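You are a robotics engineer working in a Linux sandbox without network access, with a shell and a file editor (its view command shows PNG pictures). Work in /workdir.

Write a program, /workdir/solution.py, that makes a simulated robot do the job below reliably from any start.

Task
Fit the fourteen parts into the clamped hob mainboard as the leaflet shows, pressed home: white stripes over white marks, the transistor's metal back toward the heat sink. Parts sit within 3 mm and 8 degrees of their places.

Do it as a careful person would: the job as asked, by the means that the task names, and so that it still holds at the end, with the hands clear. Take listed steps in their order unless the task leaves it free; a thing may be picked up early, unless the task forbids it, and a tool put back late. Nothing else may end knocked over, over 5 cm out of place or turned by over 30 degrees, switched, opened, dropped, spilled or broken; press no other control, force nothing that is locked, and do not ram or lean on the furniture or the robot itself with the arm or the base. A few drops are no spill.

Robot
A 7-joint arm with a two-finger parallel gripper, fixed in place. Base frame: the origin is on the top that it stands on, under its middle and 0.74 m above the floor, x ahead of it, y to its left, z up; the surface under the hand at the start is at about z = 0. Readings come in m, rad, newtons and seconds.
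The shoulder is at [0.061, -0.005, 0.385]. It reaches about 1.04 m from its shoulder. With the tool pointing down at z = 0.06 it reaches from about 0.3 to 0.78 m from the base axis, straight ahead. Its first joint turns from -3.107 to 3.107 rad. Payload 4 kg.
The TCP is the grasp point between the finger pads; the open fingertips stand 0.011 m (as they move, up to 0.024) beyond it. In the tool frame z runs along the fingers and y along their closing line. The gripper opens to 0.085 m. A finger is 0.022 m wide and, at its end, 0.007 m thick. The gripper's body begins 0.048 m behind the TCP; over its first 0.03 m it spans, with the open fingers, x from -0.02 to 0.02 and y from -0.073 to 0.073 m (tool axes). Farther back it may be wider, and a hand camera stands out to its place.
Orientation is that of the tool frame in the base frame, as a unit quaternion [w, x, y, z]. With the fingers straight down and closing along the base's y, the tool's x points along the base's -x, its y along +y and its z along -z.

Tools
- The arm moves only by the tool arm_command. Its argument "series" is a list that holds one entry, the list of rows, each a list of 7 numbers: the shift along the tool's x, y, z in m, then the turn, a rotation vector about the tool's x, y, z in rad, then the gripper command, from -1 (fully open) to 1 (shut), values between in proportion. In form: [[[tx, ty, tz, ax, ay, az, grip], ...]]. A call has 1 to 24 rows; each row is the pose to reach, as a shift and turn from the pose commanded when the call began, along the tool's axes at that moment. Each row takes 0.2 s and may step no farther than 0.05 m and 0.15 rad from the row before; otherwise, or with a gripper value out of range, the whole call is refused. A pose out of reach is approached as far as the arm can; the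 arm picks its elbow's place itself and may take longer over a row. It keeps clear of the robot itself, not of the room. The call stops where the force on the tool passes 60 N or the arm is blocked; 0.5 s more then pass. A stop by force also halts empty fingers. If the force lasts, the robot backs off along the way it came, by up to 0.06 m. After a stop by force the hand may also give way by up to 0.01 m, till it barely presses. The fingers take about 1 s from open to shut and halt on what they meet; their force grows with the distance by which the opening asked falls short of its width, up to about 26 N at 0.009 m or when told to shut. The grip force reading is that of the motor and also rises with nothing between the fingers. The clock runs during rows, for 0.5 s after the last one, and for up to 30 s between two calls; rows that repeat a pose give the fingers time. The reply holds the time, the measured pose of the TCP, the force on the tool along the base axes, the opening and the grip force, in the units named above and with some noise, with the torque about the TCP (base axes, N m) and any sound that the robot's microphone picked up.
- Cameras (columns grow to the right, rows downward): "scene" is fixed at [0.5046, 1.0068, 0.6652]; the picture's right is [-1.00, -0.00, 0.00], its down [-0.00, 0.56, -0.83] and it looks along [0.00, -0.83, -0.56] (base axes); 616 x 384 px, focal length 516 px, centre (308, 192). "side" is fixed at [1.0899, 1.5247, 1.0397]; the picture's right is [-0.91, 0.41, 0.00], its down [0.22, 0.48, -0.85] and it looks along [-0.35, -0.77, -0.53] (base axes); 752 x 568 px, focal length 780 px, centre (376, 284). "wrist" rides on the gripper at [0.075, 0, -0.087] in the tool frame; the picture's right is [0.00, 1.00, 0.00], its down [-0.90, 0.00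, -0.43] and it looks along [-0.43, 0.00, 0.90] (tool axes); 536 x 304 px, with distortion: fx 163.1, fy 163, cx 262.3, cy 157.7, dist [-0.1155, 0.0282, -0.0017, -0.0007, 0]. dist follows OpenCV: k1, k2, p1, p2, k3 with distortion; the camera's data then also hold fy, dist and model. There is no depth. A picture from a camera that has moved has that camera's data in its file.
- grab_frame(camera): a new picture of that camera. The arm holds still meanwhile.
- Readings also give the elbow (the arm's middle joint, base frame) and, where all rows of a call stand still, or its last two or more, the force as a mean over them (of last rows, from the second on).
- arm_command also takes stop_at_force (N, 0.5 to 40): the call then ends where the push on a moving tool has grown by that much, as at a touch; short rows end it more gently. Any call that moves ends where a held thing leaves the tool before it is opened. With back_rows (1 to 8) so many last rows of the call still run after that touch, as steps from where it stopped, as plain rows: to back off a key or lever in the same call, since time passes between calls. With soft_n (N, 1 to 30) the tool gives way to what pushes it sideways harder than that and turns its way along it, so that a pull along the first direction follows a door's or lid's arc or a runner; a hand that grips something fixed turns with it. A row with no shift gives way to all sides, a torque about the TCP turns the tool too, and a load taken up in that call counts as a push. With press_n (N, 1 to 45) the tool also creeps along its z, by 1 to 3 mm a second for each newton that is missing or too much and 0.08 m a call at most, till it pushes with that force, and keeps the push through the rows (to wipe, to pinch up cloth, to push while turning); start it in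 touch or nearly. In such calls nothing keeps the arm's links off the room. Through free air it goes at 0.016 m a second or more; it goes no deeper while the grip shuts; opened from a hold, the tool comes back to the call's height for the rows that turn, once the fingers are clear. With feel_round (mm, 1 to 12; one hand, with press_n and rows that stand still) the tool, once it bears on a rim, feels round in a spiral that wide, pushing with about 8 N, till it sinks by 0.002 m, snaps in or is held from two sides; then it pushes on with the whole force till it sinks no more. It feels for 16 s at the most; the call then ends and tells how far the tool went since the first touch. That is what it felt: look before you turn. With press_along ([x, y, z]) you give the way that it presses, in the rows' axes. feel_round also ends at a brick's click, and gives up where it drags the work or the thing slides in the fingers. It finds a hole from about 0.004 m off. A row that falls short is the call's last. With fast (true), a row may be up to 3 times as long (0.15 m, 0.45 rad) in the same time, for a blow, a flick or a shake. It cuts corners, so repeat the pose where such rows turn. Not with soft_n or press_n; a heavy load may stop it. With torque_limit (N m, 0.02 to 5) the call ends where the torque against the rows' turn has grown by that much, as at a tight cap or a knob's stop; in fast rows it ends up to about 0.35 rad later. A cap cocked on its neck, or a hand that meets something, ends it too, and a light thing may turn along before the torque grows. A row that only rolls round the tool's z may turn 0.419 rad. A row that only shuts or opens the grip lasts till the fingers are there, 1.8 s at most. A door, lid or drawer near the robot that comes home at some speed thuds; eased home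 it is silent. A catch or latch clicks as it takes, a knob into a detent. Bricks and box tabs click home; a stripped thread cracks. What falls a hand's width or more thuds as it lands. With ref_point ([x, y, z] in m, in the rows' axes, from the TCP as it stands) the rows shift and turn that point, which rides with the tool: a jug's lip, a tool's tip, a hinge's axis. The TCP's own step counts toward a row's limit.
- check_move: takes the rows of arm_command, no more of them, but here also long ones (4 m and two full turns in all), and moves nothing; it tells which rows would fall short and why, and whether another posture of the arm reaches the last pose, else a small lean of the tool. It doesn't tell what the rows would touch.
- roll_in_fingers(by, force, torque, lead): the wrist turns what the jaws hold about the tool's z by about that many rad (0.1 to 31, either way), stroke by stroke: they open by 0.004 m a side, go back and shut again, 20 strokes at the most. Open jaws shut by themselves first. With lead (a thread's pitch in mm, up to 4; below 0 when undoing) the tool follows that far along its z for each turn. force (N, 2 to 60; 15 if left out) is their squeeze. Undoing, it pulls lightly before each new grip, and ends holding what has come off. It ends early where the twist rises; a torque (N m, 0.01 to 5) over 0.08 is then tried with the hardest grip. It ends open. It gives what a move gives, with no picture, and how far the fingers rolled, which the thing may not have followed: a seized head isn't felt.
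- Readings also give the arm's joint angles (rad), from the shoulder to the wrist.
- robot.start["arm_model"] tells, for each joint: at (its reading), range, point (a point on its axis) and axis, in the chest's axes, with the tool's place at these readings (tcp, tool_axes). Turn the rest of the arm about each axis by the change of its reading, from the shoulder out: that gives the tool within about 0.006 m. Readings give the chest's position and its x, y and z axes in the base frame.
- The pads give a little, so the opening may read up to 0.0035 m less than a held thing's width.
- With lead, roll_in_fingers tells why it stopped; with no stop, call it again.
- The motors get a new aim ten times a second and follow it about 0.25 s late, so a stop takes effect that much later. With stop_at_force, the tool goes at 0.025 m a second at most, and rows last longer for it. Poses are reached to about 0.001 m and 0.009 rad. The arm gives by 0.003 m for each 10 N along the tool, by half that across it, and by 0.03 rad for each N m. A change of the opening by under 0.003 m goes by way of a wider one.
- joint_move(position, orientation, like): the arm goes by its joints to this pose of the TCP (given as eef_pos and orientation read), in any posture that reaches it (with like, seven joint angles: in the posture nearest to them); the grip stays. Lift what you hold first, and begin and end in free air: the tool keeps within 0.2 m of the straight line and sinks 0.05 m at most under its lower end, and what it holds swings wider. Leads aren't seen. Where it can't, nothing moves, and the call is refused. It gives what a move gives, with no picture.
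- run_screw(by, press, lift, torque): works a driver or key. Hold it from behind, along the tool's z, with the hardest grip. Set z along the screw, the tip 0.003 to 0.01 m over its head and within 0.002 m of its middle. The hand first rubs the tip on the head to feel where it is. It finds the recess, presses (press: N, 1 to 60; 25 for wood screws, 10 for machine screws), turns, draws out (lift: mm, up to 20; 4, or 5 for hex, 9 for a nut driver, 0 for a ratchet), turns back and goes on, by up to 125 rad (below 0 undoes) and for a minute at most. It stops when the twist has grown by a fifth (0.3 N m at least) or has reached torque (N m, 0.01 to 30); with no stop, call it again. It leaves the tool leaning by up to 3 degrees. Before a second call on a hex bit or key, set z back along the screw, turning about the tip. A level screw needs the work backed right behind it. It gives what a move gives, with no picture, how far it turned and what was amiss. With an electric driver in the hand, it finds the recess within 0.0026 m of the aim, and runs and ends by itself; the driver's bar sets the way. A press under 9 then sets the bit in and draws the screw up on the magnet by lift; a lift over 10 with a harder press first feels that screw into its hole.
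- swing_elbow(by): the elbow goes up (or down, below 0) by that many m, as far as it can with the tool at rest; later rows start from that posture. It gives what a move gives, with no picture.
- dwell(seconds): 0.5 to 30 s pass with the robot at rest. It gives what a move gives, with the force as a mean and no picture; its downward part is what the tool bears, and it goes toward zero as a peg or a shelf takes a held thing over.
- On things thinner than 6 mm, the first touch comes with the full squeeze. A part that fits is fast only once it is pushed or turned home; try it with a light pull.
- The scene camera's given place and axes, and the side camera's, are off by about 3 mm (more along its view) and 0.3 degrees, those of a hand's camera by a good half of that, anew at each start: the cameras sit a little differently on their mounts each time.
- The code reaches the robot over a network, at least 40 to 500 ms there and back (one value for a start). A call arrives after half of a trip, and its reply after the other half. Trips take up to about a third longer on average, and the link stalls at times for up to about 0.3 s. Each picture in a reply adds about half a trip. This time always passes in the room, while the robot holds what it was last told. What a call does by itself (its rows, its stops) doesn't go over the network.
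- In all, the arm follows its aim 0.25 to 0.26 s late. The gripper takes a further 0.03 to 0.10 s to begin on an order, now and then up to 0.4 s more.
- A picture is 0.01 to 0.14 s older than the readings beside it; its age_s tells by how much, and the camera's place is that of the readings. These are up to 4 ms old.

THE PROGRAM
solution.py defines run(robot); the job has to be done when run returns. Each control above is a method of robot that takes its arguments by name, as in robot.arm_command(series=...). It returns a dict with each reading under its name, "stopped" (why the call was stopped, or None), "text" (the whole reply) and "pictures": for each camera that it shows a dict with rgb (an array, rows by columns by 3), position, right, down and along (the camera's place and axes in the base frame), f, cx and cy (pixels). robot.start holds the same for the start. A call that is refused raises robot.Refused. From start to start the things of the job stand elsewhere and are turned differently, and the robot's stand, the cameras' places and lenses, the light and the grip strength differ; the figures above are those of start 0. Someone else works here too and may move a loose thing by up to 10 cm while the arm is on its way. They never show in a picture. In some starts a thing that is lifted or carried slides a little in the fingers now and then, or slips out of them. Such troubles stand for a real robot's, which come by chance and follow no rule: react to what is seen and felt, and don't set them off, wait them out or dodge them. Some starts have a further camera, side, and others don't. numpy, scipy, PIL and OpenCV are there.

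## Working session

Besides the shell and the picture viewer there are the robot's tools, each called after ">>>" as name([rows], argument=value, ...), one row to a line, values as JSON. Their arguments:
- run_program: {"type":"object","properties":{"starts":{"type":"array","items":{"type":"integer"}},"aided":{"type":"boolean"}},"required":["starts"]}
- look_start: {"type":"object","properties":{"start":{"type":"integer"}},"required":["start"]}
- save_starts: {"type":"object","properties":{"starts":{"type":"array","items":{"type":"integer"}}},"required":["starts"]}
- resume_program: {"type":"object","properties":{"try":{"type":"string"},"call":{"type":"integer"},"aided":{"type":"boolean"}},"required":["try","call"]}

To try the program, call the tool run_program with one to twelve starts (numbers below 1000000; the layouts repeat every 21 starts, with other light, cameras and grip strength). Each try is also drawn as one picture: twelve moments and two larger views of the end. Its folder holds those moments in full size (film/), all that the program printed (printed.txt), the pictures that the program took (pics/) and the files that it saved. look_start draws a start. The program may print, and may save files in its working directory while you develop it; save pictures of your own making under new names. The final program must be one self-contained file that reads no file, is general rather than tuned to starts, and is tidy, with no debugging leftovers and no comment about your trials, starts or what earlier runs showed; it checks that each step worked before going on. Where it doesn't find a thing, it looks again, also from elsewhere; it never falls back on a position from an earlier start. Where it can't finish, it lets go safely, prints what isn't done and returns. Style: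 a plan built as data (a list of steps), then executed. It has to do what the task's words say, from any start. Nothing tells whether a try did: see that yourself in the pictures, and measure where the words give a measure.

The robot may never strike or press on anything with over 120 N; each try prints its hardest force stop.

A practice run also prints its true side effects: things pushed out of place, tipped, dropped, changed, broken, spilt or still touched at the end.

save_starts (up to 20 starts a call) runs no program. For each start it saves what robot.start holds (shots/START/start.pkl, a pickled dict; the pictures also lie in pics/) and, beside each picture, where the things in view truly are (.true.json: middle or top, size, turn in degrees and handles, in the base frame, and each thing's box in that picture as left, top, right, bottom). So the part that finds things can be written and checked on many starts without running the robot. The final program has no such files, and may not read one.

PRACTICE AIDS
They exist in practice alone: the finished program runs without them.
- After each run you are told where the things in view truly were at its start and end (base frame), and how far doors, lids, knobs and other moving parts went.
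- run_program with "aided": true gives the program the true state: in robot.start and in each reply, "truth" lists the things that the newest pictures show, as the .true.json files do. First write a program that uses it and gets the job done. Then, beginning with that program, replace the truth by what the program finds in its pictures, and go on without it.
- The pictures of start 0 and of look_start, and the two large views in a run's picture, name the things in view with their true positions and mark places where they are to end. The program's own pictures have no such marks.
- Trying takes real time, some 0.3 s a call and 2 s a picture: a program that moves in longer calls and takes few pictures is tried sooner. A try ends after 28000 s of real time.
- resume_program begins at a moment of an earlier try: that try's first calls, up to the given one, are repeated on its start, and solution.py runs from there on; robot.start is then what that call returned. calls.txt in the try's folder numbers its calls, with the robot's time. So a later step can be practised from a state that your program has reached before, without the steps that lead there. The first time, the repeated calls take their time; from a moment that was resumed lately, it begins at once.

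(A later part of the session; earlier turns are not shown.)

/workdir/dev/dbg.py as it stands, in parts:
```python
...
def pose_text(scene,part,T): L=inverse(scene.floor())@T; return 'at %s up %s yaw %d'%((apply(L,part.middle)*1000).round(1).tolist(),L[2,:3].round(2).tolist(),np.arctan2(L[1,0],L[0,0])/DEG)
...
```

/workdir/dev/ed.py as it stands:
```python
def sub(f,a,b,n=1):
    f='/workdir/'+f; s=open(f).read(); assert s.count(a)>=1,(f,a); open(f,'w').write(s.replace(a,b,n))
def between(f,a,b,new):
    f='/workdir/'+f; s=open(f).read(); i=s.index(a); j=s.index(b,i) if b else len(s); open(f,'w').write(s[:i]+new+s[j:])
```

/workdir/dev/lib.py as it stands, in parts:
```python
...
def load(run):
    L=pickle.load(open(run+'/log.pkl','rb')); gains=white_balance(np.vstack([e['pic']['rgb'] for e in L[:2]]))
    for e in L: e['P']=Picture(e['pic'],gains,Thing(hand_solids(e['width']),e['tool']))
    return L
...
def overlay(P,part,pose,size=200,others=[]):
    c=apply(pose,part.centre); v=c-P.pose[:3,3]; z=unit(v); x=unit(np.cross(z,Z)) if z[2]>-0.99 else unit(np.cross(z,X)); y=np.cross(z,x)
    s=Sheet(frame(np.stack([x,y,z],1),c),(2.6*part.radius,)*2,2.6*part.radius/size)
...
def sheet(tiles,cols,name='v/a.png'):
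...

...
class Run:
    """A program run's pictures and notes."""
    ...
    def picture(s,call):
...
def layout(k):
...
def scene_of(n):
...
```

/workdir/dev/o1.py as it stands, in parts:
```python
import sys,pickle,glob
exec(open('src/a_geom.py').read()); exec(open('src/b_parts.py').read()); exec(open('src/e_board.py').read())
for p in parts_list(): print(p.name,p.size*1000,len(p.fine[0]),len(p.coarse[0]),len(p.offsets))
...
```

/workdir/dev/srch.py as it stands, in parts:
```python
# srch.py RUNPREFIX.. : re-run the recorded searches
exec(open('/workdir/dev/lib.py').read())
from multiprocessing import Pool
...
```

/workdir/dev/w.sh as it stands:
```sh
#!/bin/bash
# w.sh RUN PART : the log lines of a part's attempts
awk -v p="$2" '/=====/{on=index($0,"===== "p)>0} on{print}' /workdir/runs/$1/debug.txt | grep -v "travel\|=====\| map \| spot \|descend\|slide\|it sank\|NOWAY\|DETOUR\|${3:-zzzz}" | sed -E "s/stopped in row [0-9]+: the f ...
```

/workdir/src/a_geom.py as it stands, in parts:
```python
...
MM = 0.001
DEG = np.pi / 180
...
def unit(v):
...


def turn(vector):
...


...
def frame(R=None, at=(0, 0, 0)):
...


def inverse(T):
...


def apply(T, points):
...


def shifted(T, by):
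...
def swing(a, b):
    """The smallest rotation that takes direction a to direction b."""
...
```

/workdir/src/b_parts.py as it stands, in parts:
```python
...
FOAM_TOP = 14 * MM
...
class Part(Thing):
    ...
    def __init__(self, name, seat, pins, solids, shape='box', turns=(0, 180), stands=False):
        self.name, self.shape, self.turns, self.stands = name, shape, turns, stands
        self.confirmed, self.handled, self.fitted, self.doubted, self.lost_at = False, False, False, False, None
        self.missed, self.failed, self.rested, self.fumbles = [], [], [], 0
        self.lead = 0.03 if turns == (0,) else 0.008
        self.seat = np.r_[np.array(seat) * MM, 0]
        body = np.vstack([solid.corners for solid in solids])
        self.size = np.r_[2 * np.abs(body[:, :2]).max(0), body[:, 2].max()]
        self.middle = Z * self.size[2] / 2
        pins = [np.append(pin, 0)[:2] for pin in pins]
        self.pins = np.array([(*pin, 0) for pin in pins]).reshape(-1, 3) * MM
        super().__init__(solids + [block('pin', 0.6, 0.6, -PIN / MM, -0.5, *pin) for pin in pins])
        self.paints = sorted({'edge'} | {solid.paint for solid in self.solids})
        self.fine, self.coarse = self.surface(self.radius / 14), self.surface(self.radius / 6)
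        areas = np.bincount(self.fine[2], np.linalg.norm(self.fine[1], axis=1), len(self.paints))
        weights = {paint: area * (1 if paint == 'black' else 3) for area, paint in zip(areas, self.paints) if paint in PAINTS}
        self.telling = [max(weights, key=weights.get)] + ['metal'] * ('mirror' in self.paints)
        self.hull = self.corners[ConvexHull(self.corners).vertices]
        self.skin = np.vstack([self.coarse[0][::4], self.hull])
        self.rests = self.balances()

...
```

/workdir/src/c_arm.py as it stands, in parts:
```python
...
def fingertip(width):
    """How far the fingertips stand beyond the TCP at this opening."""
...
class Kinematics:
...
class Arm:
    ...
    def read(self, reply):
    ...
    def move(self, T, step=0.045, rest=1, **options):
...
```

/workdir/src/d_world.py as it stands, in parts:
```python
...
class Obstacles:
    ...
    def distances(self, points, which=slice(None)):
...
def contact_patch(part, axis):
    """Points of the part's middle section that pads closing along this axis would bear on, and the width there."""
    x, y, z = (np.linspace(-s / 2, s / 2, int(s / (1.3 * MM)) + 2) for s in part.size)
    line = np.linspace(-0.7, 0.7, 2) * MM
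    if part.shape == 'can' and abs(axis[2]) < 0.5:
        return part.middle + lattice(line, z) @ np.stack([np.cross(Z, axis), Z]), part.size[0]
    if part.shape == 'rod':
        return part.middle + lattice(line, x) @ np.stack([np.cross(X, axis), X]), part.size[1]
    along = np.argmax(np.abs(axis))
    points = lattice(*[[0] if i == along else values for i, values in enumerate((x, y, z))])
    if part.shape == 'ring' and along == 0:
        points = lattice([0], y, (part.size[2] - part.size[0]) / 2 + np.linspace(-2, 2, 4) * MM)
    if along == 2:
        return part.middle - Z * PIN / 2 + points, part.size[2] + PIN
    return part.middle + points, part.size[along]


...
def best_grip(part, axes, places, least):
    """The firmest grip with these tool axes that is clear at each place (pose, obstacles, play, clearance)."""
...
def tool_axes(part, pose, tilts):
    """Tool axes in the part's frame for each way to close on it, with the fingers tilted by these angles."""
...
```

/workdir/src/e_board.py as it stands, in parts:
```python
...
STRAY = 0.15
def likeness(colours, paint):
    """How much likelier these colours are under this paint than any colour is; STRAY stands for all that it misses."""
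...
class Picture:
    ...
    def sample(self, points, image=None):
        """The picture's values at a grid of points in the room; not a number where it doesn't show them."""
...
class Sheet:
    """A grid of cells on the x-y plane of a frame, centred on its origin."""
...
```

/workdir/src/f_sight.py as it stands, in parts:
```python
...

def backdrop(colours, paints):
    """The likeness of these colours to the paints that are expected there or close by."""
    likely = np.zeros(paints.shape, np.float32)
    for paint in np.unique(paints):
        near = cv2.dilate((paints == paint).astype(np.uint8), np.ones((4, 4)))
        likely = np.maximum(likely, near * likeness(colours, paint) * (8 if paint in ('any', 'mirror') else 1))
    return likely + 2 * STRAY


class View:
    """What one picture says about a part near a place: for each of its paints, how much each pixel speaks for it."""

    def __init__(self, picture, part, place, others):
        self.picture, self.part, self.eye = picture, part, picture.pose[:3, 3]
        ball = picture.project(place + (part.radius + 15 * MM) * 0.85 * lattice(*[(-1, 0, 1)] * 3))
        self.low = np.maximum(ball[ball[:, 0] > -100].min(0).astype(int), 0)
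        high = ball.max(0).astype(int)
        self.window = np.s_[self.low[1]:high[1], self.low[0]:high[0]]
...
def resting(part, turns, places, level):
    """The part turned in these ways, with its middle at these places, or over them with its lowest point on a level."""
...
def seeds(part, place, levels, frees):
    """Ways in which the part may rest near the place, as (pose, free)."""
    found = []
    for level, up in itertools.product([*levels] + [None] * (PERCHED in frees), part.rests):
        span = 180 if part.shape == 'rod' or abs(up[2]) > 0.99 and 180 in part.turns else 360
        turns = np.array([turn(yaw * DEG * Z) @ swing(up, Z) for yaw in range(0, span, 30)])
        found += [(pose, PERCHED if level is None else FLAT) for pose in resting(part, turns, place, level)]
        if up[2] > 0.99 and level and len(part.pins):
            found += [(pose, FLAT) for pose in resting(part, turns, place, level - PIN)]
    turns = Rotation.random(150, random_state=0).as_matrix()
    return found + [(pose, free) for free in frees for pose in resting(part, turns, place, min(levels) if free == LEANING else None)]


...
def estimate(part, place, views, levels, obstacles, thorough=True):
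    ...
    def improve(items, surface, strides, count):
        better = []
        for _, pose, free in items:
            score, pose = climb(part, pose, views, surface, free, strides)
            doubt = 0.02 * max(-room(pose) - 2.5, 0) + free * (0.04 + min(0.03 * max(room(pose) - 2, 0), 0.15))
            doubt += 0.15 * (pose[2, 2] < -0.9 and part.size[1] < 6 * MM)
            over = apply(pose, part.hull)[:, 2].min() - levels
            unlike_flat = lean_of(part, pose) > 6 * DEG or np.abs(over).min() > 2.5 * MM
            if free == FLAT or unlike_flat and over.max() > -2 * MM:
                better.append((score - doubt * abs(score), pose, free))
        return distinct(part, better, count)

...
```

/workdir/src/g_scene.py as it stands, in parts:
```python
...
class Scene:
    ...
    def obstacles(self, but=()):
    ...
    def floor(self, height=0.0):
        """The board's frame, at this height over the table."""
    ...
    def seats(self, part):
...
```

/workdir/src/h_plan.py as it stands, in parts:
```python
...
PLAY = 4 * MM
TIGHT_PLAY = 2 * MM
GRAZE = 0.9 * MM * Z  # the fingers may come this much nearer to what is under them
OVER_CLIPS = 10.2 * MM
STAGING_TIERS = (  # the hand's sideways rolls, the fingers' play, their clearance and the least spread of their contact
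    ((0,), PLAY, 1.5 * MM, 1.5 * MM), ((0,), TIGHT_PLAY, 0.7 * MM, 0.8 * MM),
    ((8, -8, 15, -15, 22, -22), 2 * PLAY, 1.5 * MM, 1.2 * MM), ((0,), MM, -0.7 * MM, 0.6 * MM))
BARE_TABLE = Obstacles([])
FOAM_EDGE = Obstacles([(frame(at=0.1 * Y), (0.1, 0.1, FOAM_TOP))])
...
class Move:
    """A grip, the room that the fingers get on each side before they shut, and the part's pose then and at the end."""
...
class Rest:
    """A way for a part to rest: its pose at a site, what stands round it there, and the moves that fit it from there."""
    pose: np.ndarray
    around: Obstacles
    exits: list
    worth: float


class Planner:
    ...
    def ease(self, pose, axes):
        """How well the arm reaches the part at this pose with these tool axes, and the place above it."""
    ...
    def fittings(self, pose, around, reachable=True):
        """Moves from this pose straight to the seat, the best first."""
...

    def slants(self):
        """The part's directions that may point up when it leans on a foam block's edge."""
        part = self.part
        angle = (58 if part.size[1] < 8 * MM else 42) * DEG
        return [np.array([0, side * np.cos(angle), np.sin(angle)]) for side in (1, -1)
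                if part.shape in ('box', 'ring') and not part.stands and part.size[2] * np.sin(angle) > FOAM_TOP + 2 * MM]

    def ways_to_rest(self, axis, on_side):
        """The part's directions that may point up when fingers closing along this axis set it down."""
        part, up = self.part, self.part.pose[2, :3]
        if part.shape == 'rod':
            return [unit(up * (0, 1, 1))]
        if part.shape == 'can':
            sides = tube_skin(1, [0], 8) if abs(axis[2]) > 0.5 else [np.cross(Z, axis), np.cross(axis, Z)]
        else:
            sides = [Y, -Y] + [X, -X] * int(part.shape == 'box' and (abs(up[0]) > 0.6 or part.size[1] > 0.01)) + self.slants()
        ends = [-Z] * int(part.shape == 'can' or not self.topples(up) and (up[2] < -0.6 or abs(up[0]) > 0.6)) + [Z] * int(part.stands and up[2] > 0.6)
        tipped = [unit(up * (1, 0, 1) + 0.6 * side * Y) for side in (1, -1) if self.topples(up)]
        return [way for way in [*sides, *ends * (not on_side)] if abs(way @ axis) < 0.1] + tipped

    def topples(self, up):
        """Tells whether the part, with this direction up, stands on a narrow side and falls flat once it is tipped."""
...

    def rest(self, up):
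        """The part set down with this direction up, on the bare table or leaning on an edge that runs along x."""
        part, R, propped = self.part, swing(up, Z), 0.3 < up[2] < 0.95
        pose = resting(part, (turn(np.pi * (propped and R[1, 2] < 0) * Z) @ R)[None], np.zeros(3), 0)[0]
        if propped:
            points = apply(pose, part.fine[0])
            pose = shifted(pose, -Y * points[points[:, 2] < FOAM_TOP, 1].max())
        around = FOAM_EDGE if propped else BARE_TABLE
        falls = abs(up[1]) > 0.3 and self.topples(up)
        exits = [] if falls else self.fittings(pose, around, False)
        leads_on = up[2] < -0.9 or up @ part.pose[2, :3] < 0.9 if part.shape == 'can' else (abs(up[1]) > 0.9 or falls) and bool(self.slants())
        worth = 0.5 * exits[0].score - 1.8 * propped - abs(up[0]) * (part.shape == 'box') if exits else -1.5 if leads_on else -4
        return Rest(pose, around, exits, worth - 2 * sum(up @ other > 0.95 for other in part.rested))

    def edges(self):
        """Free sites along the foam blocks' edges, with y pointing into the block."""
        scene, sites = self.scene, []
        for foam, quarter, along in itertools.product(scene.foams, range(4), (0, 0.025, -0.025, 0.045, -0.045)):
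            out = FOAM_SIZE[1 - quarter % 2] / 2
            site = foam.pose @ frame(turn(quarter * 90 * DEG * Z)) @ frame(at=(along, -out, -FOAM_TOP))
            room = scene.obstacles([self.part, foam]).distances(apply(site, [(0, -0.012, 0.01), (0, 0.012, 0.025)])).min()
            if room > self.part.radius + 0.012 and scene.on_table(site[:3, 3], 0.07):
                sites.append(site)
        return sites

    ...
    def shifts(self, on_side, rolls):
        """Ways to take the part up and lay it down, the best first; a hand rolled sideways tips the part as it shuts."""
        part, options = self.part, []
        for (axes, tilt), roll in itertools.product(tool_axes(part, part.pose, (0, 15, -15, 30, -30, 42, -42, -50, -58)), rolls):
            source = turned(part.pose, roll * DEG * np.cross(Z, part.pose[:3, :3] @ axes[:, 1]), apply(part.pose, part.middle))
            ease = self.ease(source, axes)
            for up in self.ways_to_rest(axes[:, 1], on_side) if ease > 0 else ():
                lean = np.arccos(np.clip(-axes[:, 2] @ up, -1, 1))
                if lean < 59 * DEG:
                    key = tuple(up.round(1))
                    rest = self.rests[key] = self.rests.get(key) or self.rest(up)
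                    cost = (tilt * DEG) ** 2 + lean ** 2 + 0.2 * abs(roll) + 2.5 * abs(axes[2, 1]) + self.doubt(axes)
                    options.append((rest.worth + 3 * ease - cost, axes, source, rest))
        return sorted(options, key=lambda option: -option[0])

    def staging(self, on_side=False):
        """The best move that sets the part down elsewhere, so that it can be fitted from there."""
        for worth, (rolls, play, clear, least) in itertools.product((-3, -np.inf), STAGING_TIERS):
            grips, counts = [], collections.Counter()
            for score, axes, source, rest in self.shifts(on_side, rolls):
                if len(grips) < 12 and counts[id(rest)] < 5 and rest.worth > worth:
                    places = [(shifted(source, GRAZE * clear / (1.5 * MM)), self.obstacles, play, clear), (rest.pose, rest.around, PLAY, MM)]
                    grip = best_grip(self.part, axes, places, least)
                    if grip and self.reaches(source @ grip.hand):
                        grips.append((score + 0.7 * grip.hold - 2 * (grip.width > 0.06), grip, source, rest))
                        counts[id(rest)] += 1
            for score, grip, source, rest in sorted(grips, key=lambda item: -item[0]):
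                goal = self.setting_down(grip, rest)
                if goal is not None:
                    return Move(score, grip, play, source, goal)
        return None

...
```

```bash
cd /workdir && cp -r src old/src9 && cat dev/ed.py && cat > /tmp/e1.py <<'EOF'
exec(open('/workdir/dev/ed.py').read())
# flank
sub('src/b_parts.py',"""        self.middle = Z * self.size[2] / 2
""","""        self.middle, self.thin = Z * self.size[2] / 2, shape == 'box' and self.size[1] < 8 * MM
        self.flank = min(body[side * body[:, 0] > self.size[0] / 2 - 0.5 * MM, 2].max() for side in (1, -1))
""")
sub('src/d_world.py',"""    if along == 2:
        return""","""    if part.shape == 'box' and along == 0:
        points = points[points[:, 2] + part.middle[2] < part.flank + 0.2 * MM]
    if along == 2:
        return""")
# planner
between('src/h_plan.py',"    def slants(self):","    def ways_to_rest(",'''    def slants(self):
        """The part's directions that may point up when it is leant on a foam block's edge."""
        part = self.part
        angle = (58 if part.thin else 42) * DEG
        return [np.array([0, side * np.cos(angle), np.sin(angle)]) for side in (1, -1)
                if part.shape in ('box', 'ring') and not part.stands and part.size[2] * np.sin(angle) > FOAM_TOP + 2 * MM]

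''')
sub('src/h_plan.py',"""        return [way for way in [*sides, *ends * (not on_side)] if abs(way @ axis) < 0.1] + tipped
""","""        flipped = [unit(end * Z - 0.38 * np.sign(up[1]) * Y) for end in (1, -1) if part.thin and abs(up[1]) > 0.6]
        return [way for way in [*sides, *flipped, *ends * (not on_side)] if abs(way @ axis) < 0.1] + tipped
""")
between('src/h_plan.py',"    def rest(self, up):","    def edges(self):",'''    def laid(self, up, propped):
        """The part's pose with this direction up, on the bare table or propped on an edge that runs along x."""
        part, R = self.part, swing(up, Z)
        pose = resting(part, (turn(np.pi * (propped and R[1, 2] < 0) * Z) @ R)[None], np.zeros(3), 0)[0]
        points = apply(pose, part.fine[0])
        return shifted(pose, -Y * points[points[:, 2] < FOAM_TOP, 1].max()) if propped else pose

    def rest(self, up):
        """What comes of setting the part down with this direction up; a propped part settles at half a right angle."""
        part, key, propped = self.part, tuple(up.round(1)), 0.3 < up[2] < 0.9
        if key not in self.rests:
            pose, around = self.laid(up, propped), FOAM_EDGE if propped else BARE_TABLE
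            falls = abs(up[1]) > 0.3 and (self.topples(up) or up[2] > 0.9)
            exits = [] if falls else self.fittings(self.laid(unit(np.sign(up)), True) if propped else pose, around, False)
            if exits:
                worth = 0.5 * exits[0].score - 1.8 * propped - abs(up[0]) * (part.shape == 'box')
            elif part.shape == 'can':
                worth = -1.5 if up[2] < -0.9 or up @ part.pose[2, :3] < 0.9 else -4
            else:
                onward = [slant for slant in self.slants() if (abs(up[1]) > 0.9 or falls) and slant[1] * up[1] > 0]
                worth = -1.5 if onward and self.rest(onward[0]).exits else -4 - 2 * propped
            self.rests[key] = Rest(pose, around, exits, worth - 2 * sum(up @ other > 0.95 for other in part.rested))
        return self.rests[key]

''')
sub('src/h_plan.py',"""                    key = tuple(up.round(1))
                    rest = self.rests[key] = self.rests.get(key) or self.rest(up)
""","""                    rest = self.rest(up)
""")
sub('src/f_sight.py',"doubt += 0.15 * (pose[2, 2] < -0.9 and part.size[1] < 6 * MM)","doubt += 0.15 * (pose[2, 2] < -0.9 and part.thin)")
sub('src/f_sight.py',"if up[2] > 0.99 and level and len(part.pins):","if up[2] > 0.99 and level and abs(level - FOAM_TOP) < MM and len(part.pins):")
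between('src/f_sight.py',"def backdrop(colours, paints):","class View:",'''def backdrop(colours, paints):
    """The likeness of these colours to the paints that are expected there or close by; pink and green blur to grey."""
    def near(paint, reach):
        return cv2.dilate(np.uint8(paints == paint), np.ones((reach, reach)))

    unknown = np.maximum(likeness(colours, 'white'), 8)
    likely = near('pink', 6) * near('table', 6) * np.maximum(likeness(colours, 'metal'), likeness(colours, 'grey'))
    for paint in np.unique(paints):
        likely = np.maximum(likely, near(paint, 4) * (unknown if paint in ('any', 'mirror', 'print') else likeness(colours, paint)))
    return likely + 2 * STRAY


''')
EOF
python3 /tmp/e1.py && cat > /tmp/thin.py <<'EOF'
exec(open('/workdir/dev/lib.py').read())
import pickle
from multiprocessing import Pool
def one(a):
    k,name,side=a
    S,start=layout(k)
    st=pickle.load(open(f'/workdir/shots/{k}/start.pkl','rb')); K=Kinematics(st)
    i=[p.name for p in S.parts].index(name); p=S.parts[i]
    for q in S.parts[:i]: q.pose,q.fitted=S.seats(q)[0],True
    rng=np.random.default_rng(k)
    if side:
        for _ in range(100):
            pl=apply(S.floor(),(rng.uniform(-.2,.2),rng.uniform(-.2,-.11),0))
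            if S.obstacles([p]).distances(pl[None]+0.005*Z).min()>0.035: break
        p.pose=resting(p,(turn(rng.uniform(0,6.3)*Z)@swing(side*Y,Z))[None],pl,0)[0]
    out=[]; t0=time.time()
    for _ in range(6):
        P=Planner(S,K,p); m=P.fittings(p.pose,P.obstacles)
        if m and m[0].score>=6: out.append('FIT %.1f h%.1f z%s'%(m[0].score,m[0].grip.hold,m[0].grip.hand[:3,2].round(1))); break
        s=P.staging()
        if s is None: out.append('fitweak' if m else 'NONE'); break
        up=s.goal[2,:3]; out.append('%s h%.1f z%s'%(up.round(1),s.grip.hold,s.grip.hand[:3,2].round(1))); p.rested.append(up); p.pose=s.goal
        if abs(up[2])>0.9 and abs(up[1])>0.3:
            R=swing(s.goal[:3,1]*np.sign(up[1]),Z)@s.goal[:3,:3]; p.pose=resting(p,R[None],apply(s.goal,p.middle),0)[0]
        elif 0.3<up[2]<0.9:
            P0=P.laid(up,True); p.pose=s.goal@inverse(P0)@P.laid(unit(np.sign(up.round(2))),True)
    return k,name,side,'%.0fs'%(time.time()-t0),' | '.join(out).replace('  ',' ').replace('0. ','0').replace('-0 ','0 ')
J=[(k,n,s) for n in sys.argv[1].split(',') for s in eval(sys.argv[2]) for k in eval(sys.argv[3])]
with Pool(2) as pool:
    for o in pool.imap(one,J): print(*o,flush=True)
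EOF
python3 /tmp/thin.py rectifier "[0]" "[0,1,2,3,4,5,6,7,8,9,10,11,12,13,14,15,16,17,19,20]"; python3 /tmp/thin.py "rectifier,transistor,control card" "[1,-1]" "[0,2,5,9]"
```

```text
def sub(f,a,b,n=1):
    f='/workdir/'+f; s=open(f).read(); assert s.count(a)>=1,(f,a); open(f,'w').write(s.replace(a,b,n))
def between(f,a,b,new):
    f='/workdir/'+f; s=open(f).read(); i=s.index(a); j=s.index(b,i) if b else len(s); open(f,'w').write(s[:i]+new+s[j:])
0 rectifier 0 1s FIT 10.0 h2.2 z[ 0-0.3 -1. ]
1 rectifier 0 1s FIT 8.8 h1.4 z[ 0-0.3 -1. ]
2 rectifier 0 1s FIT 10.6 h3.0 z[ 00-1.]
3 rectifier 0 1s FIT 8.9 h1.4 z[ 0-0.3 -1. ]
4 rectifier 0 1s FIT 9.7 h2.2 z[ 0-0.3 -1. ]
5 rectifier 0 3s [ 0-0.5 0.8] h1.6 z[ 0-0.3 -1. ] | FIT 11.2 h2.8 z[ 0-0-1.]
6 rectifier 0 1s FIT 9.2 h1.6 z[ 0-0.3 -1. ]
7 rectifier 0 1s FIT 9.1 h1.6 z[ 0-0.3 -1. ]
8 rectifier 0 0s FIT 8.7 h1.6 z[ 0-0.3 -1. ]
9 rectifier 0 1s FIT 8.7 h1.6 z[ 0-0.3 -1. ]
10 rectifier 0 1s FIT 9.6 h2.2 z[ 0-0.3 -1. ]
11 rectifier 0 3s [ 0-0.5 0.8] h1.6 z[ 0-0.3 -1. ] | FIT 11.1 h2.8 z[ 0-0-1.]
12 rectifier 0 1s FIT 10.5 h3.0 z[ 00-1.]
13 rectifier 0 1s FIT 8.6 h1.5 z[ 0-0.3 -1. ]
14 rectifier 0 1s FIT 9.8 h2.2 z[ 0-0.3 -1. ]
15 rectifier 0 1s FIT 10.8 h3.0 z[ 00-1.]
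16 rectifier 0 3s [ 0-0.5 0.8] h1.6 z[ 0-0.3 -1. ] | FIT 11.2 h2.8 z[ 0-0-1.]
17 rectifier 0 1s FIT 11.1 h3.0 z[ 00-1.]
19 rectifier 0 0s FIT 9.5 h2.2 z[ 0-0.3 -1. ]
20 rectifier 0 1s FIT 9.4 h2.2 z[ 0-0.3 -1. ]
0 rectifier 1 11s [01. 0.] h3.5 z[ 0-1. -0.] | [01. 0.] h3.5 z[ 0-1. -0.] | [00.5 0.8] h3.5 z[ 0-1. -0.] | [ 0-0.4 0.9] h2.1 z[ 0-0.3 -1. ] | [ 0-0.5 0.8] h1.4 z[ 0 0.9 -0.5] | FIT 10.4 h2.8 z[ 0-0-1.]
2 rectifier 1 9s [01. 0.] h1.3 z[ 0-0.9 0.5] | [01. 0.] h3.5 z[ 0-1. -0.] | [00.5 0.8] h3.5 z[ 0-1. -0.] | [ 0-0.4 0.9] h2.2 z[ 0-0.1 -1. ] | [ 0-0.5 0.8] h2.7 z[ 0 1. -0.3] | FIT 10.5 h2.8 z[ 0-0-1.]
5 rectifier 1 11s [01. 0.] h1.3 z[ 0-0.9 -0.5] | [01. 0.] h3.5 z[ 0-1. -0.] | [00.5 0.8] h2.7 z[ 0-1. -0.3] | [ 0-0.4 0.9] h2.2 z[ 0-0.1 -1. ] | [ 0-0.5 0.8] h2.7 z[ 0 1. -0.3] | FIT 11.2 h2.8 z[ 0-0-1.]
9 rectifier 1 11s [01. 0.] h1.3 z[ 0-0.9 -0.5] | [01. 0.] h3.5 z[ 0-1. -0.] | [00.5 0.8] h2.7 z[ 0-1. -0.3] | [ 0-0.4 0.9] h2.2 z[ 0-0.1 -1. ] | [ 0-0.5 0.8] h2.7 z[ 0 1. -0.3] | FIT 11.2 h2.8 z[ 0-0-1.]
0 rectifier -1 4s [ 0-1. 0.] h3.5 z[ 01. -0.] | [ 0-0.5 0.8] h1.4 z[ 0 0.9 -0.5] | FIT 10.4 h2.8 z[ 0-0-1.]
2 rectifier -1 2s [ 0-0.5 0.8] h1.1 z[ 0 0.6 -0.8] | FIT 10.5 h2.8 z[ 0-0-1.]
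5 rectifier -1 3s [ 0-1. 0.] h1.3 z[00.9 0.5] | [ 0-0.5 0.8] h2.7 z[ 0 1. -0.3] | FIT 11.2 h2.8 z[ 0-0-1.]
9 rectifier -1 2s [ 0-0.5 0.8] h1.1 z[ 0 0.7 -0.7] | FIT 11.2 h2.8 z[ 0-0-1.]
0 transistor 1 10s [01. 0.] h3.9 z[ 0-1. -0.] | [01. 0.] h3.9 z[ 0-1. -0.] | [00.5 0.8] h3.9 z[ 0-1. -0.] | [ 0-0.4 0.9] h2.6 z[ 0-0.3 -1. ] | FIT 7.7 h1.0 z[ 0 0.6 -0.8]
2 transistor 1 10s [01. 0.] h1.2 z[ 0-0.9 0.5] | [01. 0.] h3.9 z[ 0-1. -0.] | [00.5 0.8] h3.9 z[ 0-1. -0.] | [ 0-0.4 0.9] h3.0 z[ 0-0.1 -1. ] | [ 0-0.5 0.8] h2.7 z[ 0 1. -0.3] | FIT 11.3 h3.4 z[ 0-0-1.]
5 transistor 1 15s [01. 0.] h1.2 z[ 0-0.9 -0.5] | [01. 0.] h3.9 z[ 0-1. -0.] | [00.5 0.8] h2.7 z[ 0-1. -0.3] | [01. 0.] h3.8 z[ 0-1. -0.1] | [00.5 0.8] h2.7 z[ 0-1. -0.3] | [01. 0.] h3.8 z[ 0-1. -0.1]
9 transistor 1 10s [01. 0.] h1.2 z[ 0-0.9 -0.5] | [01. 0.] h3.9 z[ 0-1. -0.] | [00.5 0.8] h2.7 z[ 0-1. -0.3] | [ 0-0.4 0.9] h3.0 z[ 0-0.1 -1. ] | FIT 7.7 h1.0 z[ 0 0.6 -0.8]
0 transistor -1 3s [ 0-1. 0.] h3.9 z[ 01. -0.] | FIT 7.7 h1.0 z[ 0 0.6 -0.8]
2 transistor -1 1s [ 0-0.5 0.8] h1.1 z[ 0 0.6 -0.8] | FIT 11.3 h3.4 z[ 0-0-1.]
5 transistor -1 3s [ 0-1. 0.] h1.2 z[00.9 0.5] | FIT 7.5 h1.0 z[ 0 0.6 -0.8]
9 transistor -1 0s FIT 6.3 h1.0 z[ 0 0.7 -0.7]
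0 control card 1 0s FIT 7.1 h1.1 z[ 0-0.7 -0.7]
2 control card 1 2s [01. 0.] h1.5 z[ 0-0.9 0.5] | FIT 7.4 h1.1 z[ 0-0.7 -0.7]
5 control card 1 0s FIT 7.8 h1.3 z[ 0-0.6 -0.8]
9 control card 1 0s FIT 7.8 h1.3 z[ 0-0.6 -0.8]
0 control card -1 0s FIT 7.7 h1.0 z[ 0 0.6 -0.8]
2 control card -1 1s [ 0-0.5 0.8] h1.0 z[ 0 0.6 -0.8] | FIT 11.1 h3.3 z[ 0-0.1 -1. ]
5 control card -1 2s [ 0-1. 0.] h1.1 z[00.9 0.5] | FIT 6.7 h0.8 z[ 0 0.7 -0.7]
9 control card -1 0s FIT 6.2 h0.8 z[ 0 0.7 -0.7]
```

```bash
cd /workdir && cat > /tmp/opt.py <<'EOF'
exec(open('/workdir/dev/lib.py').read())
for k in eval(sys.argv[1]):
    S,start=layout(k)
    st=pickle.load(open(f'/workdir/shots/{k}/start.pkl','rb')); K=Kinematics(st)
    i=2; p=S.parts[i]
    for q in S.parts[:i]: q.pose,q.fitted=S.seats(q)[0],True
    P=Planner(S,K,p); seat=S.seats(p)[0]
    print(k,pose_text(S,p,p.pose),'| card',pose_text(S,S.parts[7],S.parts[7].pose), 'base',apply(inverse(S.floor()),[0,0,0]).round(2))
    for axes,tilt in tool_axes(p,p.pose,(0,15,-15,30,-30)):
        if abs(axes[0,1])<0.9: continue
        g=[best_grip(p,axes,pl,1.1*MM) for pl in ([(shifted(p.pose, GRAZE), P.obstacles, PLAY, 1.5 * MM)],[(seat, P.obstacles, TIGHT_PLAY, 0.6 * MM)],[(shifted(p.pose, GRAZE), P.obstacles, PLAY, 1.5 * MM),(seat, P.obstacles, TIGHT_PLAY, 0.6 * MM)])]
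        print('  x',axes[:,0].round(1),'z',axes[:,2].round(1),'ease %.2f %.2f'%(P.ease(p.pose,axes),P.ease(seat,axes)),[x and round(x.hold,1) for x in g], g[2] and (apply(g[2].hand,Z*fingertip(0.03))*1000).round(1))
EOF
python3 /tmp/opt.py "[1,5,11]"
```

```text
1 at [235.0, -108.0, 24.0] up [0.0, 0.0, 1.0] yaw 0 | card at [255.1, -58.6, 28.0] up [0.0, 0.0, 1.0] yaw 0 base [ 0.28 -0.33  0.  ]
  x [-0.  1.  0.] z [ 0.  0. -1.] ease -inf 0.50 [3.2, 2.2, 2.2] [ 0. -7.  7.]
  x [-0.   1.   0.3] z [ 0.   0.3 -1. ] ease -inf 0.38 [3.0, 1.4, 1.4] [ 0.  -6.4 10.8]
  x [ 0.   1.  -0.3] z [ 0.  -0.3 -1. ] ease 0.21 0.49 [3.0, 1.4, 1.4] [  0.  -11.3  10.4]
  x [-0.   0.9  0.5] z [ 0.   0.5 -0.9] ease -inf 0.22 [None, None, None] None
  x [ 0.   0.9 -0.5] z [ 0.  -0.5 -0.9] ease 0.46 0.49 [2.9, None, None] None
  x [ 0. -1.  0.] z [ 0.  0. -1.] ease -inf 0.50 [3.2, 2.2, 2.2] [ 0. -7.  7.]
  x [ 0.  -1.   0.3] z [ 0.  -0.3 -1. ] ease 0.08 0.39 [3.0, 1.4, 1.4] [  0.  -11.3  10.4]
  x [ 0.  -1.  -0.3] z [ 0.   0.3 -1. ] ease -inf 0.38 [1.3, 1.4, None] None
  x [ 0.  -0.9  0.5] z [ 0.  -0.5 -0.9] ease 0.27 0.38 [2.9, None, None] None
  x [ 0.  -0.9 -0.5] z [ 0.   0.5 -0.9] ease -inf 0.16 [None, None, None] None
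5 at [250.1, -4.9, 24.0] up [0.0, 0.0, 1.0] yaw 0 | card at [270.2, 45.1, 28.0] up [0.0, 0.0, 1.0] yaw 0 base [ 0.33 -0.23  0.  ]
  x [-0.  1.  0.] z [ 0.  0. -1.] ease -inf 0.47 [3.2, 3.0, 3.0] [ 0. -7.  1.]
  x [-0.   1.   0.3] z [ 0.   0.3 -1. ] ease -inf 0.30 [None, 2.3, None] None
  x [ 0.   1.  -0.3] z [ 0.  -0.3 -1. ] ease 0.09 0.49 [3.0, 2.2, 2.2] [  0.  -13.1   3.6]
  x [-0.   0.9  0.5] z [ 0.   0.5 -0.9] ease -inf 0.22 [None, 1.6, None] None
  x [ 0.   0.9 -0.5] z [ 0.  -0.5 -0.9] ease 0.34 0.49 [2.9, None, None] None
  x [ 0. -1.  0.] z [ 0.  0. -1.] ease -inf 0.47 [3.2, 3.0, 3.0] [ 0. -7.  1.]
  x [ 0.  -1.   0.3] z [ 0.  -0.3 -1. ] ease -0.04 0.39 [3.0, 2.2, 2.2] [  0.  -13.1   3.6]
  x [ 0.  -1.  -0.3] z [ 0.   0.3 -1. ] ease -inf 0.29 [None, 2.3, None] None
  x [ 0.  -0.9  0.5] z [ 0.  -0.5 -0.9] ease 0.22 0.39 [2.9, None, None] None
  x [ 0.  -0.9 -0.5] z [ 0.   0.5 -0.9] ease -inf 0.22 [None, 1.6, None] None
11 at [238.9, -114.6, 24.0] up [0.0, 0.0, 1.0] yaw -6 | card at [265.5, -68.6, 28.0] up [0.0, 0.0, 1.0] yaw -8 base [ 0.33 -0.33  0.  ]
  x [-0.  1.  0.] z [ 0.  0. -1.] ease -inf 0.50 [3.2, 3.0, 3.0] [ 0. -7.  1.]
  x [-0.   1.   0.3] z [ 0.   0.3 -1. ] ease -inf 0.47 [None, 2.3, None] None
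  x [ 0.   1.  -0.3] z [ 0.  -0.3 -1. ] ease -inf 0.49 [3.0, 2.2, 2.2] [  0.  -13.1   3.6]
  x [-0.   0.9  0.5] z [ 0.   0.5 -0.9] ease -inf 0.42 [None, 1.6, None] None
  x [ 0.   0.9 -0.5] z [ 0.  -0.5 -0.9] ease 0.26 0.49 [2.9, None, None] None
  x [ 0. -1.  0.] z [ 0.  0. -1.] ease -inf 0.50 [3.2, 3.0, None] None
  x [ 0.  -1.   0.3] z [ 0.  -0.3 -1. ] ease -inf 0.47 [3.0, 2.2, 2.2] [  0.  -13.1   3.6]
  x [ 0.  -1.  -0.3] z [ 0.   0.3 -1. ] ease -inf 0.47 [None, 2.3, None] None
  x [ 0.  -0.9  0.5] z [ 0.  -0.5 -0.9] ease 0.15 0.39 [2.9, None, None] None
  x [ 0.  -0.9 -0.5] z [ 0.   0.5 -0.9] ease -inf 0.43 [None, 1.6, None] None
```

```bash
cd /workdir && cat > /tmp/opt2.py <<'EOF'
exec(open('/workdir/dev/lib.py').read())
k=0
S,start=layout(k)
st=pickle.load(open(f'/workdir/shots/{k}/start.pkl','rb')); K=Kinematics(st)
for i in (1,2):
  p=S.parts[i]
  p.pose=resting(p,(turn(1.0*Z)@swing(Y,Z))[None],apply(S.floor(),(0,-0.15,0)),0)[0]
  P=Planner(S,K,p)
  for axes,tilt in tool_axes(p,p.pose,(-42,-50,-54,-58,-62)):
    if abs(axes[0,1])<0.9: continue
    g=[best_grip(p,axes,[(shifted(p.pose, GRAZE), BARE_TABLE, PLAY, 1.5 * MM)],l*MM) for l in (1.5,1.1,0.8,0.5)]
    print(p.name,tilt,'z',axes[:,2].round(1),'ease %.2f'%(P.ease(p.pose,axes)),[x and round(x.hold,1) for x in g], g[3] and (apply(g[3].hand,Z*fingertip(0.03))*1000).round(1))
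EOF
python3 /tmp/opt2.py
```

```text
transistor -42 z [ 0.  -0.7  0.7] ease 0.32 [1.2, 1.2, 1.2, 1.2] [ 0.   6.  11.8]
transistor -50 z [ 0.  -0.6  0.8] ease 0.36 [1.1, 1.1, 1.1, 1.1] [ 0.   7.  14.6]
transistor -54 z [ 0.  -0.6  0.8] ease 0.38 [None, 0.4, 0.4, 0.4] [ 0.   9.2 11.4]
transistor -58 z [ 0.  -0.5  0.8] ease 0.41 [None, None, None, None] None
transistor -62 z [ 0.  -0.5  0.9] ease 0.45 [None, None, None, None] None
transistor -42 z [ 0.  -0.7 -0.7] ease 0.49 [1.2, 1.2, 1.2, 1.2] [0.  6.  9.2]
transistor -50 z [ 0.  -0.6 -0.8] ease 0.49 [1.1, 1.1, 1.1, 1.1] [0.  7.  6.4]
transistor -54 z [ 0.  -0.6 -0.8] ease 0.49 [None, 0.4, 0.4, 0.4] [0.  9.2 9.6]
transistor -58 z [ 0.  -0.5 -0.8] ease 0.44 [None, None, None, None] None
transistor -62 z [ 0.  -0.5 -0.9] ease 0.36 [None, None, None, None] None
rectifier -42 z [ 0.  -0.7  0.7] ease 0.32 [1.1, 1.1, 1.1, 1.1] [ 0.   5.7 17. ]
rectifier -50 z [ 0.  -0.6  0.8] ease 0.36 [1.2, 1.2, 1.2, 1.2] [ 0.   6.7 11.4]
rectifier -54 z [ 0.  -0.6  0.8] ease 0.38 [None, None, 0.3, 0.3] [ 0.   9.2 11. ]
rectifier -58 z [ 0.  -0.5  0.8] ease 0.41 [None, None, None, None] None
rectifier -62 z [ 0.  -0.5  0.9] ease 0.45 [None, None, None, None] None
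rectifier -42 z [ 0.  -0.7 -0.7] ease 0.49 [1.2, 1.2, 1.2, 1.2] [0.  5.5 4.2]
rectifier -50 z [ 0.  -0.6 -0.8] ease 0.49 [1.2, 1.2, 1.2, 1.2] [0.  6.5 3.8]
rectifier -54 z [ 0.  -0.6 -0.8] ease 0.49 [None, None, 0.3, 0.3] [0.  9.2 4. ]
rectifier -58 z [ 0.  -0.5 -0.8] ease 0.44 [None, None, None, None] None
rectifier -62 z [ 0.  -0.5 -0.9] ease 0.36 [None, None, None, None] None
```

```bash
cd /workdir && cat > /tmp/e2.py <<'EOF'
exec(open('/workdir/dev/ed.py').read())
f='src/h_plan.py'
sub(f,"""        flipped = [unit(end * Z - 0.38 * np.sign(up[1]) * Y) for end in (1, -1) if part.thin and abs(up[1]) > 0.6]
        return [way for way in [*sides, *flipped, *ends * (not on_side)] if abs(way @ axis) < 0.1] + tipped
""","""        return [way for way in [*sides, *self.overturned(up), *ends * (not on_side)] if abs(way @ axis) < 0.1] + tipped

    def overturned(self, up):
        \"\"\"The up direction with which a thin part that lies like this falls from its pins onto its other side.\"\"\"
        return [unit(Z - 0.3 * np.sign(up[1]) * Y)] * int(self.part.thin and abs(up[1]) > 0.6)

    def overturnings(self, pose, around):
        \"\"\"Moves that turn a thin part over from this pose.\"\"\"
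        grips = [best_grip(self.part, axes, [(shifted(pose, GRAZE), around, PLAY, 1.5 * MM)], 1.1 * MM)
                 for axes, _ in tool_axes(self.part, pose, SHIFTING_TILTS) for up in self.overturned(pose[2, :3])
                 if -axes[:, 2] @ up > np.cos(GREATEST_LEAN)]
        return sorted((Move(grip.hold, grip, PLAY, pose, None) for grip in grips if grip), key=lambda move: -move.score)
""")
between(f,"            falls = abs(up[1])","            self.rests[key] = Rest(",'''            falls = abs(up[1]) > 0.25 and (self.topples(up) or up[2] > 0.9)
            settled = self.laid(unit(np.sign(up)), True) if propped else pose
            slants = [slant for slant in self.slants() if (abs(up[1]) > 0.9 or falls) and slant[1] * up[1] > 0]
            if exits := [] if falls else self.fittings(settled, around, False):
                worth = 0.5 * exits[0].score - 1.8 * propped - abs(up[0]) * (part.shape == 'box')
            elif part.shape == 'can':
                worth = -1.5 if up[2] < -0.9 or up @ part.pose[2, :3] < 0.9 else -4
            elif slants and self.rest(slants[0]).fits:
                worth = -1.5
            else:
                worth = -2.5 if self.overturnings(settled, around) else -4
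            fits, exits = bool(exits), exits or self.overturnings(settled, around) * (worth == -2.5)
''')
sub(f,"Rest(pose, around, exits, worth","Rest(pose, around, exits, fits, worth")
sub(f,"""    exits: list
    worth: float""","""    exits: list
    fits: bool
    worth: float""")
sub(f,"and the moves that fit it from there.","and the moves that lead on, or even fit it.")
sub(f,"tool_axes(part, part.pose, (0, 15, -15, 30, -30, 42, -42, -50, -58)), rolls","tool_axes(part, part.pose, SHIFTING_TILTS), rolls")
sub(f,"if lean < 59 * DEG:","if lean < GREATEST_LEAN:")
sub(f,"STAGING_TIERS = (","SHIFTING_TILTS = (0, 15, -15, 30, -30, 42, -42, -50, -58)\nGREATEST_LEAN = 59 * DEG\nSTAGING_TIERS = (")
sub(f,"itertools.product((-3, -np.inf), STAGING_TIERS)","itertools.product((-2, -3, -np.inf), STAGING_TIERS)")
EOF
python3 /tmp/e2.py; sed -i 's/abs(up\[1\])>0.3/abs(up[1])>0.25/' /tmp/thin.py; python3 /tmp/thin.py "rectifier,transistor" "[1]" "[0,2,5,9,11,14]"
```

```text
0 rectifier 1 3s [ 0-0.3 1. ] h1.1 z[ 0-0.6 -0.8] | [ 0-0.5 0.8] h1.4 z[ 0 0.9 -0.5] | FIT 10.4 h2.8 z[ 0-0-1.]
2 rectifier 1 3s [01. 0.] h1.3 z[ 0-0.9 0.5] | [ 0-0.3 1. ] h1.1 z[ 0-0.6 -0.8] | [ 0-0.5 0.8] h2.7 z[ 0 1. -0.3] | FIT 10.5 h2.8 z[ 0-0-1.]
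5 rectifier 1 3s [ 0-0.3 1. ] h1.1 z[ 0-0.6 -0.8] | [ 0-0.5 0.8] h2.7 z[ 0 1. -0.3] | FIT 11.2 h2.8 z[ 0-0-1.]
9 rectifier 1 2s [ 0-0.3 1. ] h1.1 z[ 0-0.6 -0.8] | [ 0-0.5 0.8] h2.7 z[ 0 1. -0.3] | FIT 11.2 h2.8 z[ 0-0-1.]
11 rectifier 1 5s [01. 0.] h3.5 z[ 0-1. -0.] | [ 0-0.3 1. ] h1.1 z[ 0-0.6 -0.8] | [ 0-0.5 0.8] h1.4 z[ 0 0.9 -0.5] | FIT 11.1 h2.8 z[ 0-0-1.]
14 rectifier 1 4s [01. 0.] h1.3 z[ 0-0.9 0.5] | [ 0-0.3 1. ] h1.1 z[ 0-0.6 -0.8] | [ 0-0.5 0.8] h2.7 z[ 0 1. -0.3] | FIT 10.8 h2.8 z[ 0-0-1.]
0 transistor 1 1s [ 0-0.3 1. ] h1.0 z[ 0-0.6 -0.8] | FIT 7.3 h1.0 z[ 0 0.7 -0.7]
2 transistor 1 4s [01. 0.] h1.2 z[ 0-0.9 0.5] | [ 0-0.3 1. ] h1.0 z[ 0-0.6 -0.8] | [ 0-0.5 0.8] h2.7 z[ 0 1. -0.3] | FIT 11.3 h3.4 z[ 0-0-1.]
5 transistor 1 1s [ 0-0.3 1. ] h1.0 z[ 0-0.6 -0.8] | FIT 7.5 h1.0 z[ 0 0.6 -0.8]
9 transistor 1 1s [ 0-0.3 1. ] h1.0 z[ 0-0.6 -0.8] | FIT 7.7 h1.0 z[ 0 0.6 -0.8]
11 transistor 1 4s [01. 0.] h3.9 z[ 0-1. -0.] | [ 0-0.3 1. ] h1.2 z[ 0-0.6 -0.8] | FIT 7.8 h1.0 z[ 0 0.6 -0.8]
14 transistor 1 4s [01. 0.] h1.2 z[ 0-0.9 0.5] | [ 0-0.3 1. ] h1.0 z[ 0-0.6 -0.8] | [ 0-0.5 0.8] h2.7 z[ 0 1. -0.3] | FIT 11.6 h3.4 z[ 0-0-1.]
```

```bash
cd /workdir && dev/w.sh 021_start15 "transistor" "hover\|NO VIEW\|inhand\|pressed\|RELOC" | head -40 | cut -c1-170;  dev/w.sh 021_start4 "transistor" "hover\|NO VIEW\|inhand\|pressed\|RELOC" | head -24 | cut -c1-170
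```

```text
#94 inspect 3 (0.47,0.43,0.124,False,at [-317.6,-4.3,24.5] up [0,0,1] yaw -1,ERR [0.6,-1,-0.5] dyaw -1 tilt 0/0)
#94 move plug_in 11.9 3.5 0.016 0.004 [[1,0,0],[0,0,-1]] at [-82,23,30.5] up [0,0,1] yaw 0
#102 shut 0.016 0.016 [-0.064 -0.413 -0.234] [-0.3 -0.02 0.18]
#107 DROPPED [0.162,-0.329,0.023],yaw: 169,tilt: 90,foot_top_z: [0.02,0.025]}
#109 !! test drop
#119 FOUND at [111.5,68.8,2.5] up [0,-1,0] yaw 87 ERR [-146.4,-72.5,-20.5] dyaw 98 tilt 89/90
#129 inspect 3
#129 !! it is not where it seemed to be
#141 FOUND at [41.5,157.5,19.3] up [0.81,0.5,-0.3] yaw -16 ERR [-72.8,-164,-2.8] dyaw -5 tilt 107/90
#151 inspect 3 (0.28,0.3,0.021,True,at [40.8,173.1,37.7] up [0.67,0.62,-0.4] yaw -26,ERR [-72.7,-179.6,15.9] dyaw -15 tilt 113/90)
#157 inspect 5 (0.67,0.18,0.009,True,at [37.4,174.9,47.1] up [0.22,0.91,-0.36] yaw -6,ERR [-69.2,-181.4,25.1] dyaw 4 tilt 111/90)
#157 !! it is not where it seemed to be
#168 NOTFOUND (array([-0.032 ,-0.003, 0.023 ]),90)
#168 !! it is not to be seen
#210 errors []
#210 SURVEY 648.5 10 [] 19
#222 inspect 3 (0.23,0.72,0.105,False,at [-32.5,-6.3,22.5] up [0,-1,0] yaw 169,ERR [-0.1,-0.3,-0.5] dyaw 180 tilt 89/90)
#222 move set_down 6.5 3.9 0.016 0.004 [[1,0,0],[0,1,0]] at [-299,-79.4,14.2] up [0,-0.53,0.85] yaw 0
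#230 shut 0.015 0.016 [-0.276 0.583 0.765] [ 0.19 -0.03 0.19]
#235 down [0.814 0.812 1.277] [-0.2 0.5 0.1] touch
#244 inspect 3 (0.27,0.69,0.058,False,at [-299.8,-90.9,2.5] up [0,-1,0] yaw 0,ERR [-0.3,-0.5,-0.5] dyaw 179 tilt 89/90)
#244 move set_down 4.6 2.7 0.016 0.004 [[1,0,0],[0,1,-0.3]] at [-299,-79.4,14.2] up [0,-0.53,0.85] yaw 0
#254 shut 0.016 0.016 [0.788 0.062 0.012] [-0.23 -0.09 0.22]
#258 down [0.216 0.607 1.754] [0. 0.2 0.1] touch
#267 inspect 3 (0.23,0.59,0.052,True,at [-299.4,-84.6,11.6] up [0.02,-0.82,0.58] yaw -1,ERR [0.3,-0.3,0.9] dyaw 178 tilt 54/49)
#267 move plug_in 10.9 2.9 0.016 0.004 [[1,0,0],[0,0.1,-1]] at [-82,23,30.5] up [0,0,1] yaw 0
#275 shut 0.016 0.016 [ 0.008 -0.337 -0.208] [0.1 0.05 0.19]
#281 touch [ 0.2 -1.4 8.1] True
#283 firm [-0.1 -1.1 0.7] 
#86 inspect 3 (0.59,0.44,0.093,False,at [-294.5,-6.5,24.5] up [0,0,1] yaw -1,ERR [-0.9,-0.8,-0.5] dyaw -5 tilt 0/0)
#86 move plug_in 12.0 3.5 0.016 0.004 [[1,0,0],[0,0,-1]] at [-82,23,30.5] up [0,0,1] yaw 0
#95 shut 0.016 0.016 [-0.386 0.472 0.565] [-0.02 0.05 0.01]
#97 STOP stopped in row 9: the held thing left the tool [0.5,0.5,0]
#97 SHORT [-0.82 0.76 -0.05 1.92 0.07 0.46 -0.86] time: 271.0
eef_pos: [0.367,-0.302,0.100]
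orientation: [0.002,-0.703,0.711,-0.002]
force: [0.5,0.5,0]
wrist_torque: [-0.02,0.02,0.02]
width: 0.0
grasp_force: 31.1
joint angles: [-0.815,
#99 !! it slipped out of the fingers
#108 FOUND at [-262.4,23.4,16.5] up [0,-1,0] yaw -1 ERR [-1,0.3,-0.5] dyaw -2 tilt 89/90
#118 inspect 3 (0.03,-0.05,0.252,True,at [-216.9,96.9,24.1] up [0.98,0.08,-0.2] yaw -36,ERR [-91.1,-104.5,7.7] dyaw -43 tilt 101/90)
#118 !! it is not where it seemed to be
#128 FOUND at [-200.6,-194.6,9.3] up [-1,0,0] yaw 47 ERR [-106.7,191.6,-7.7] dyaw 40 tilt 89/90
#137 inspect 3 (0,0.78,0.036,True,at [-195.9,-196.4,5.4] up [0.16,0.97,0.16] yaw 137,ERR [-111.3,193.4,-12.1] dyaw 130 tilt 80/90)
#137 !! it is not where it seemed to be
#145 FOUND at [-309.4,-2.8,16.5] up [0,-1,0] yaw 6 ERR [-0.4,0.5,-0.5] dyaw 0 tilt 89/90
#153 inspect 3 (0.58,0.75,0.079,False,at [-308.7,-3,16.5] up [0,-1,0] yaw 6,ERR [-1.1,0.7,-0.5] dyaw 0 tilt 89/90)
#153 move set_down 7.6 3.9 0.016 0.004 [[1,0,0],[0,1,0]] at [-225,-135,2.5] up [0,-1,0] yaw 120
#162 shut 0.015 0.016 [0.560 0.030 0.065] [0.15 0.2 0.29]
#168 down [0.126 0.730 0.1 ] [ 0.2 0. -0.8] touch
```

```bash
cd /workdir && cat > /tmp/ov.py <<'EOF'
# ov.py RUN CALL [RUN CALL..] : overlay of the inspection's pose on its pictures (raw | overlay)
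exec(open('/workdir/dev/lib.py').read())
tiles=[]
for r,c in zip(sys.argv[1::2],sys.argv[2::2]):
    R=Run(r); n=[n for n in R.N if n['call']<=int(c) and n['kind']=='inspect'][-1]; S=scene_of(n); p=[p for p in S.parts if p.name==n['part']][0]
    pics=[R.picture(m[0]) for m in n['pics']][:3]
    class E: pass
    for P in pics+pics[:1]*(3-len(pics)):
        c0=apply(p.pose,p.centre); v=c0-P.pose[:3,3]; z=unit(v); x=unit(np.cross(z,Z)) if z[2]>-0.99 else unit(np.cross(z,X)); y=np.cross(z,x)
        s=Sheet(frame(np.stack([x,y,z],1),c0),(2.6*p.radius,)*2,2.6*p.radius/200)
        tiles+=[np.clip(255*(np.nan_to_num(P.sample(s.points))/200).clip(0)**0.75,0,255).astype(np.uint8),overlay(P,p,p.pose)]
sheet(tiles,6)
EOF
python3 /tmp/ov.py 021_start15 222 021_start15 244 021_start15 267 021_start4 153 021_start15 94
```

```text
(no output)
```

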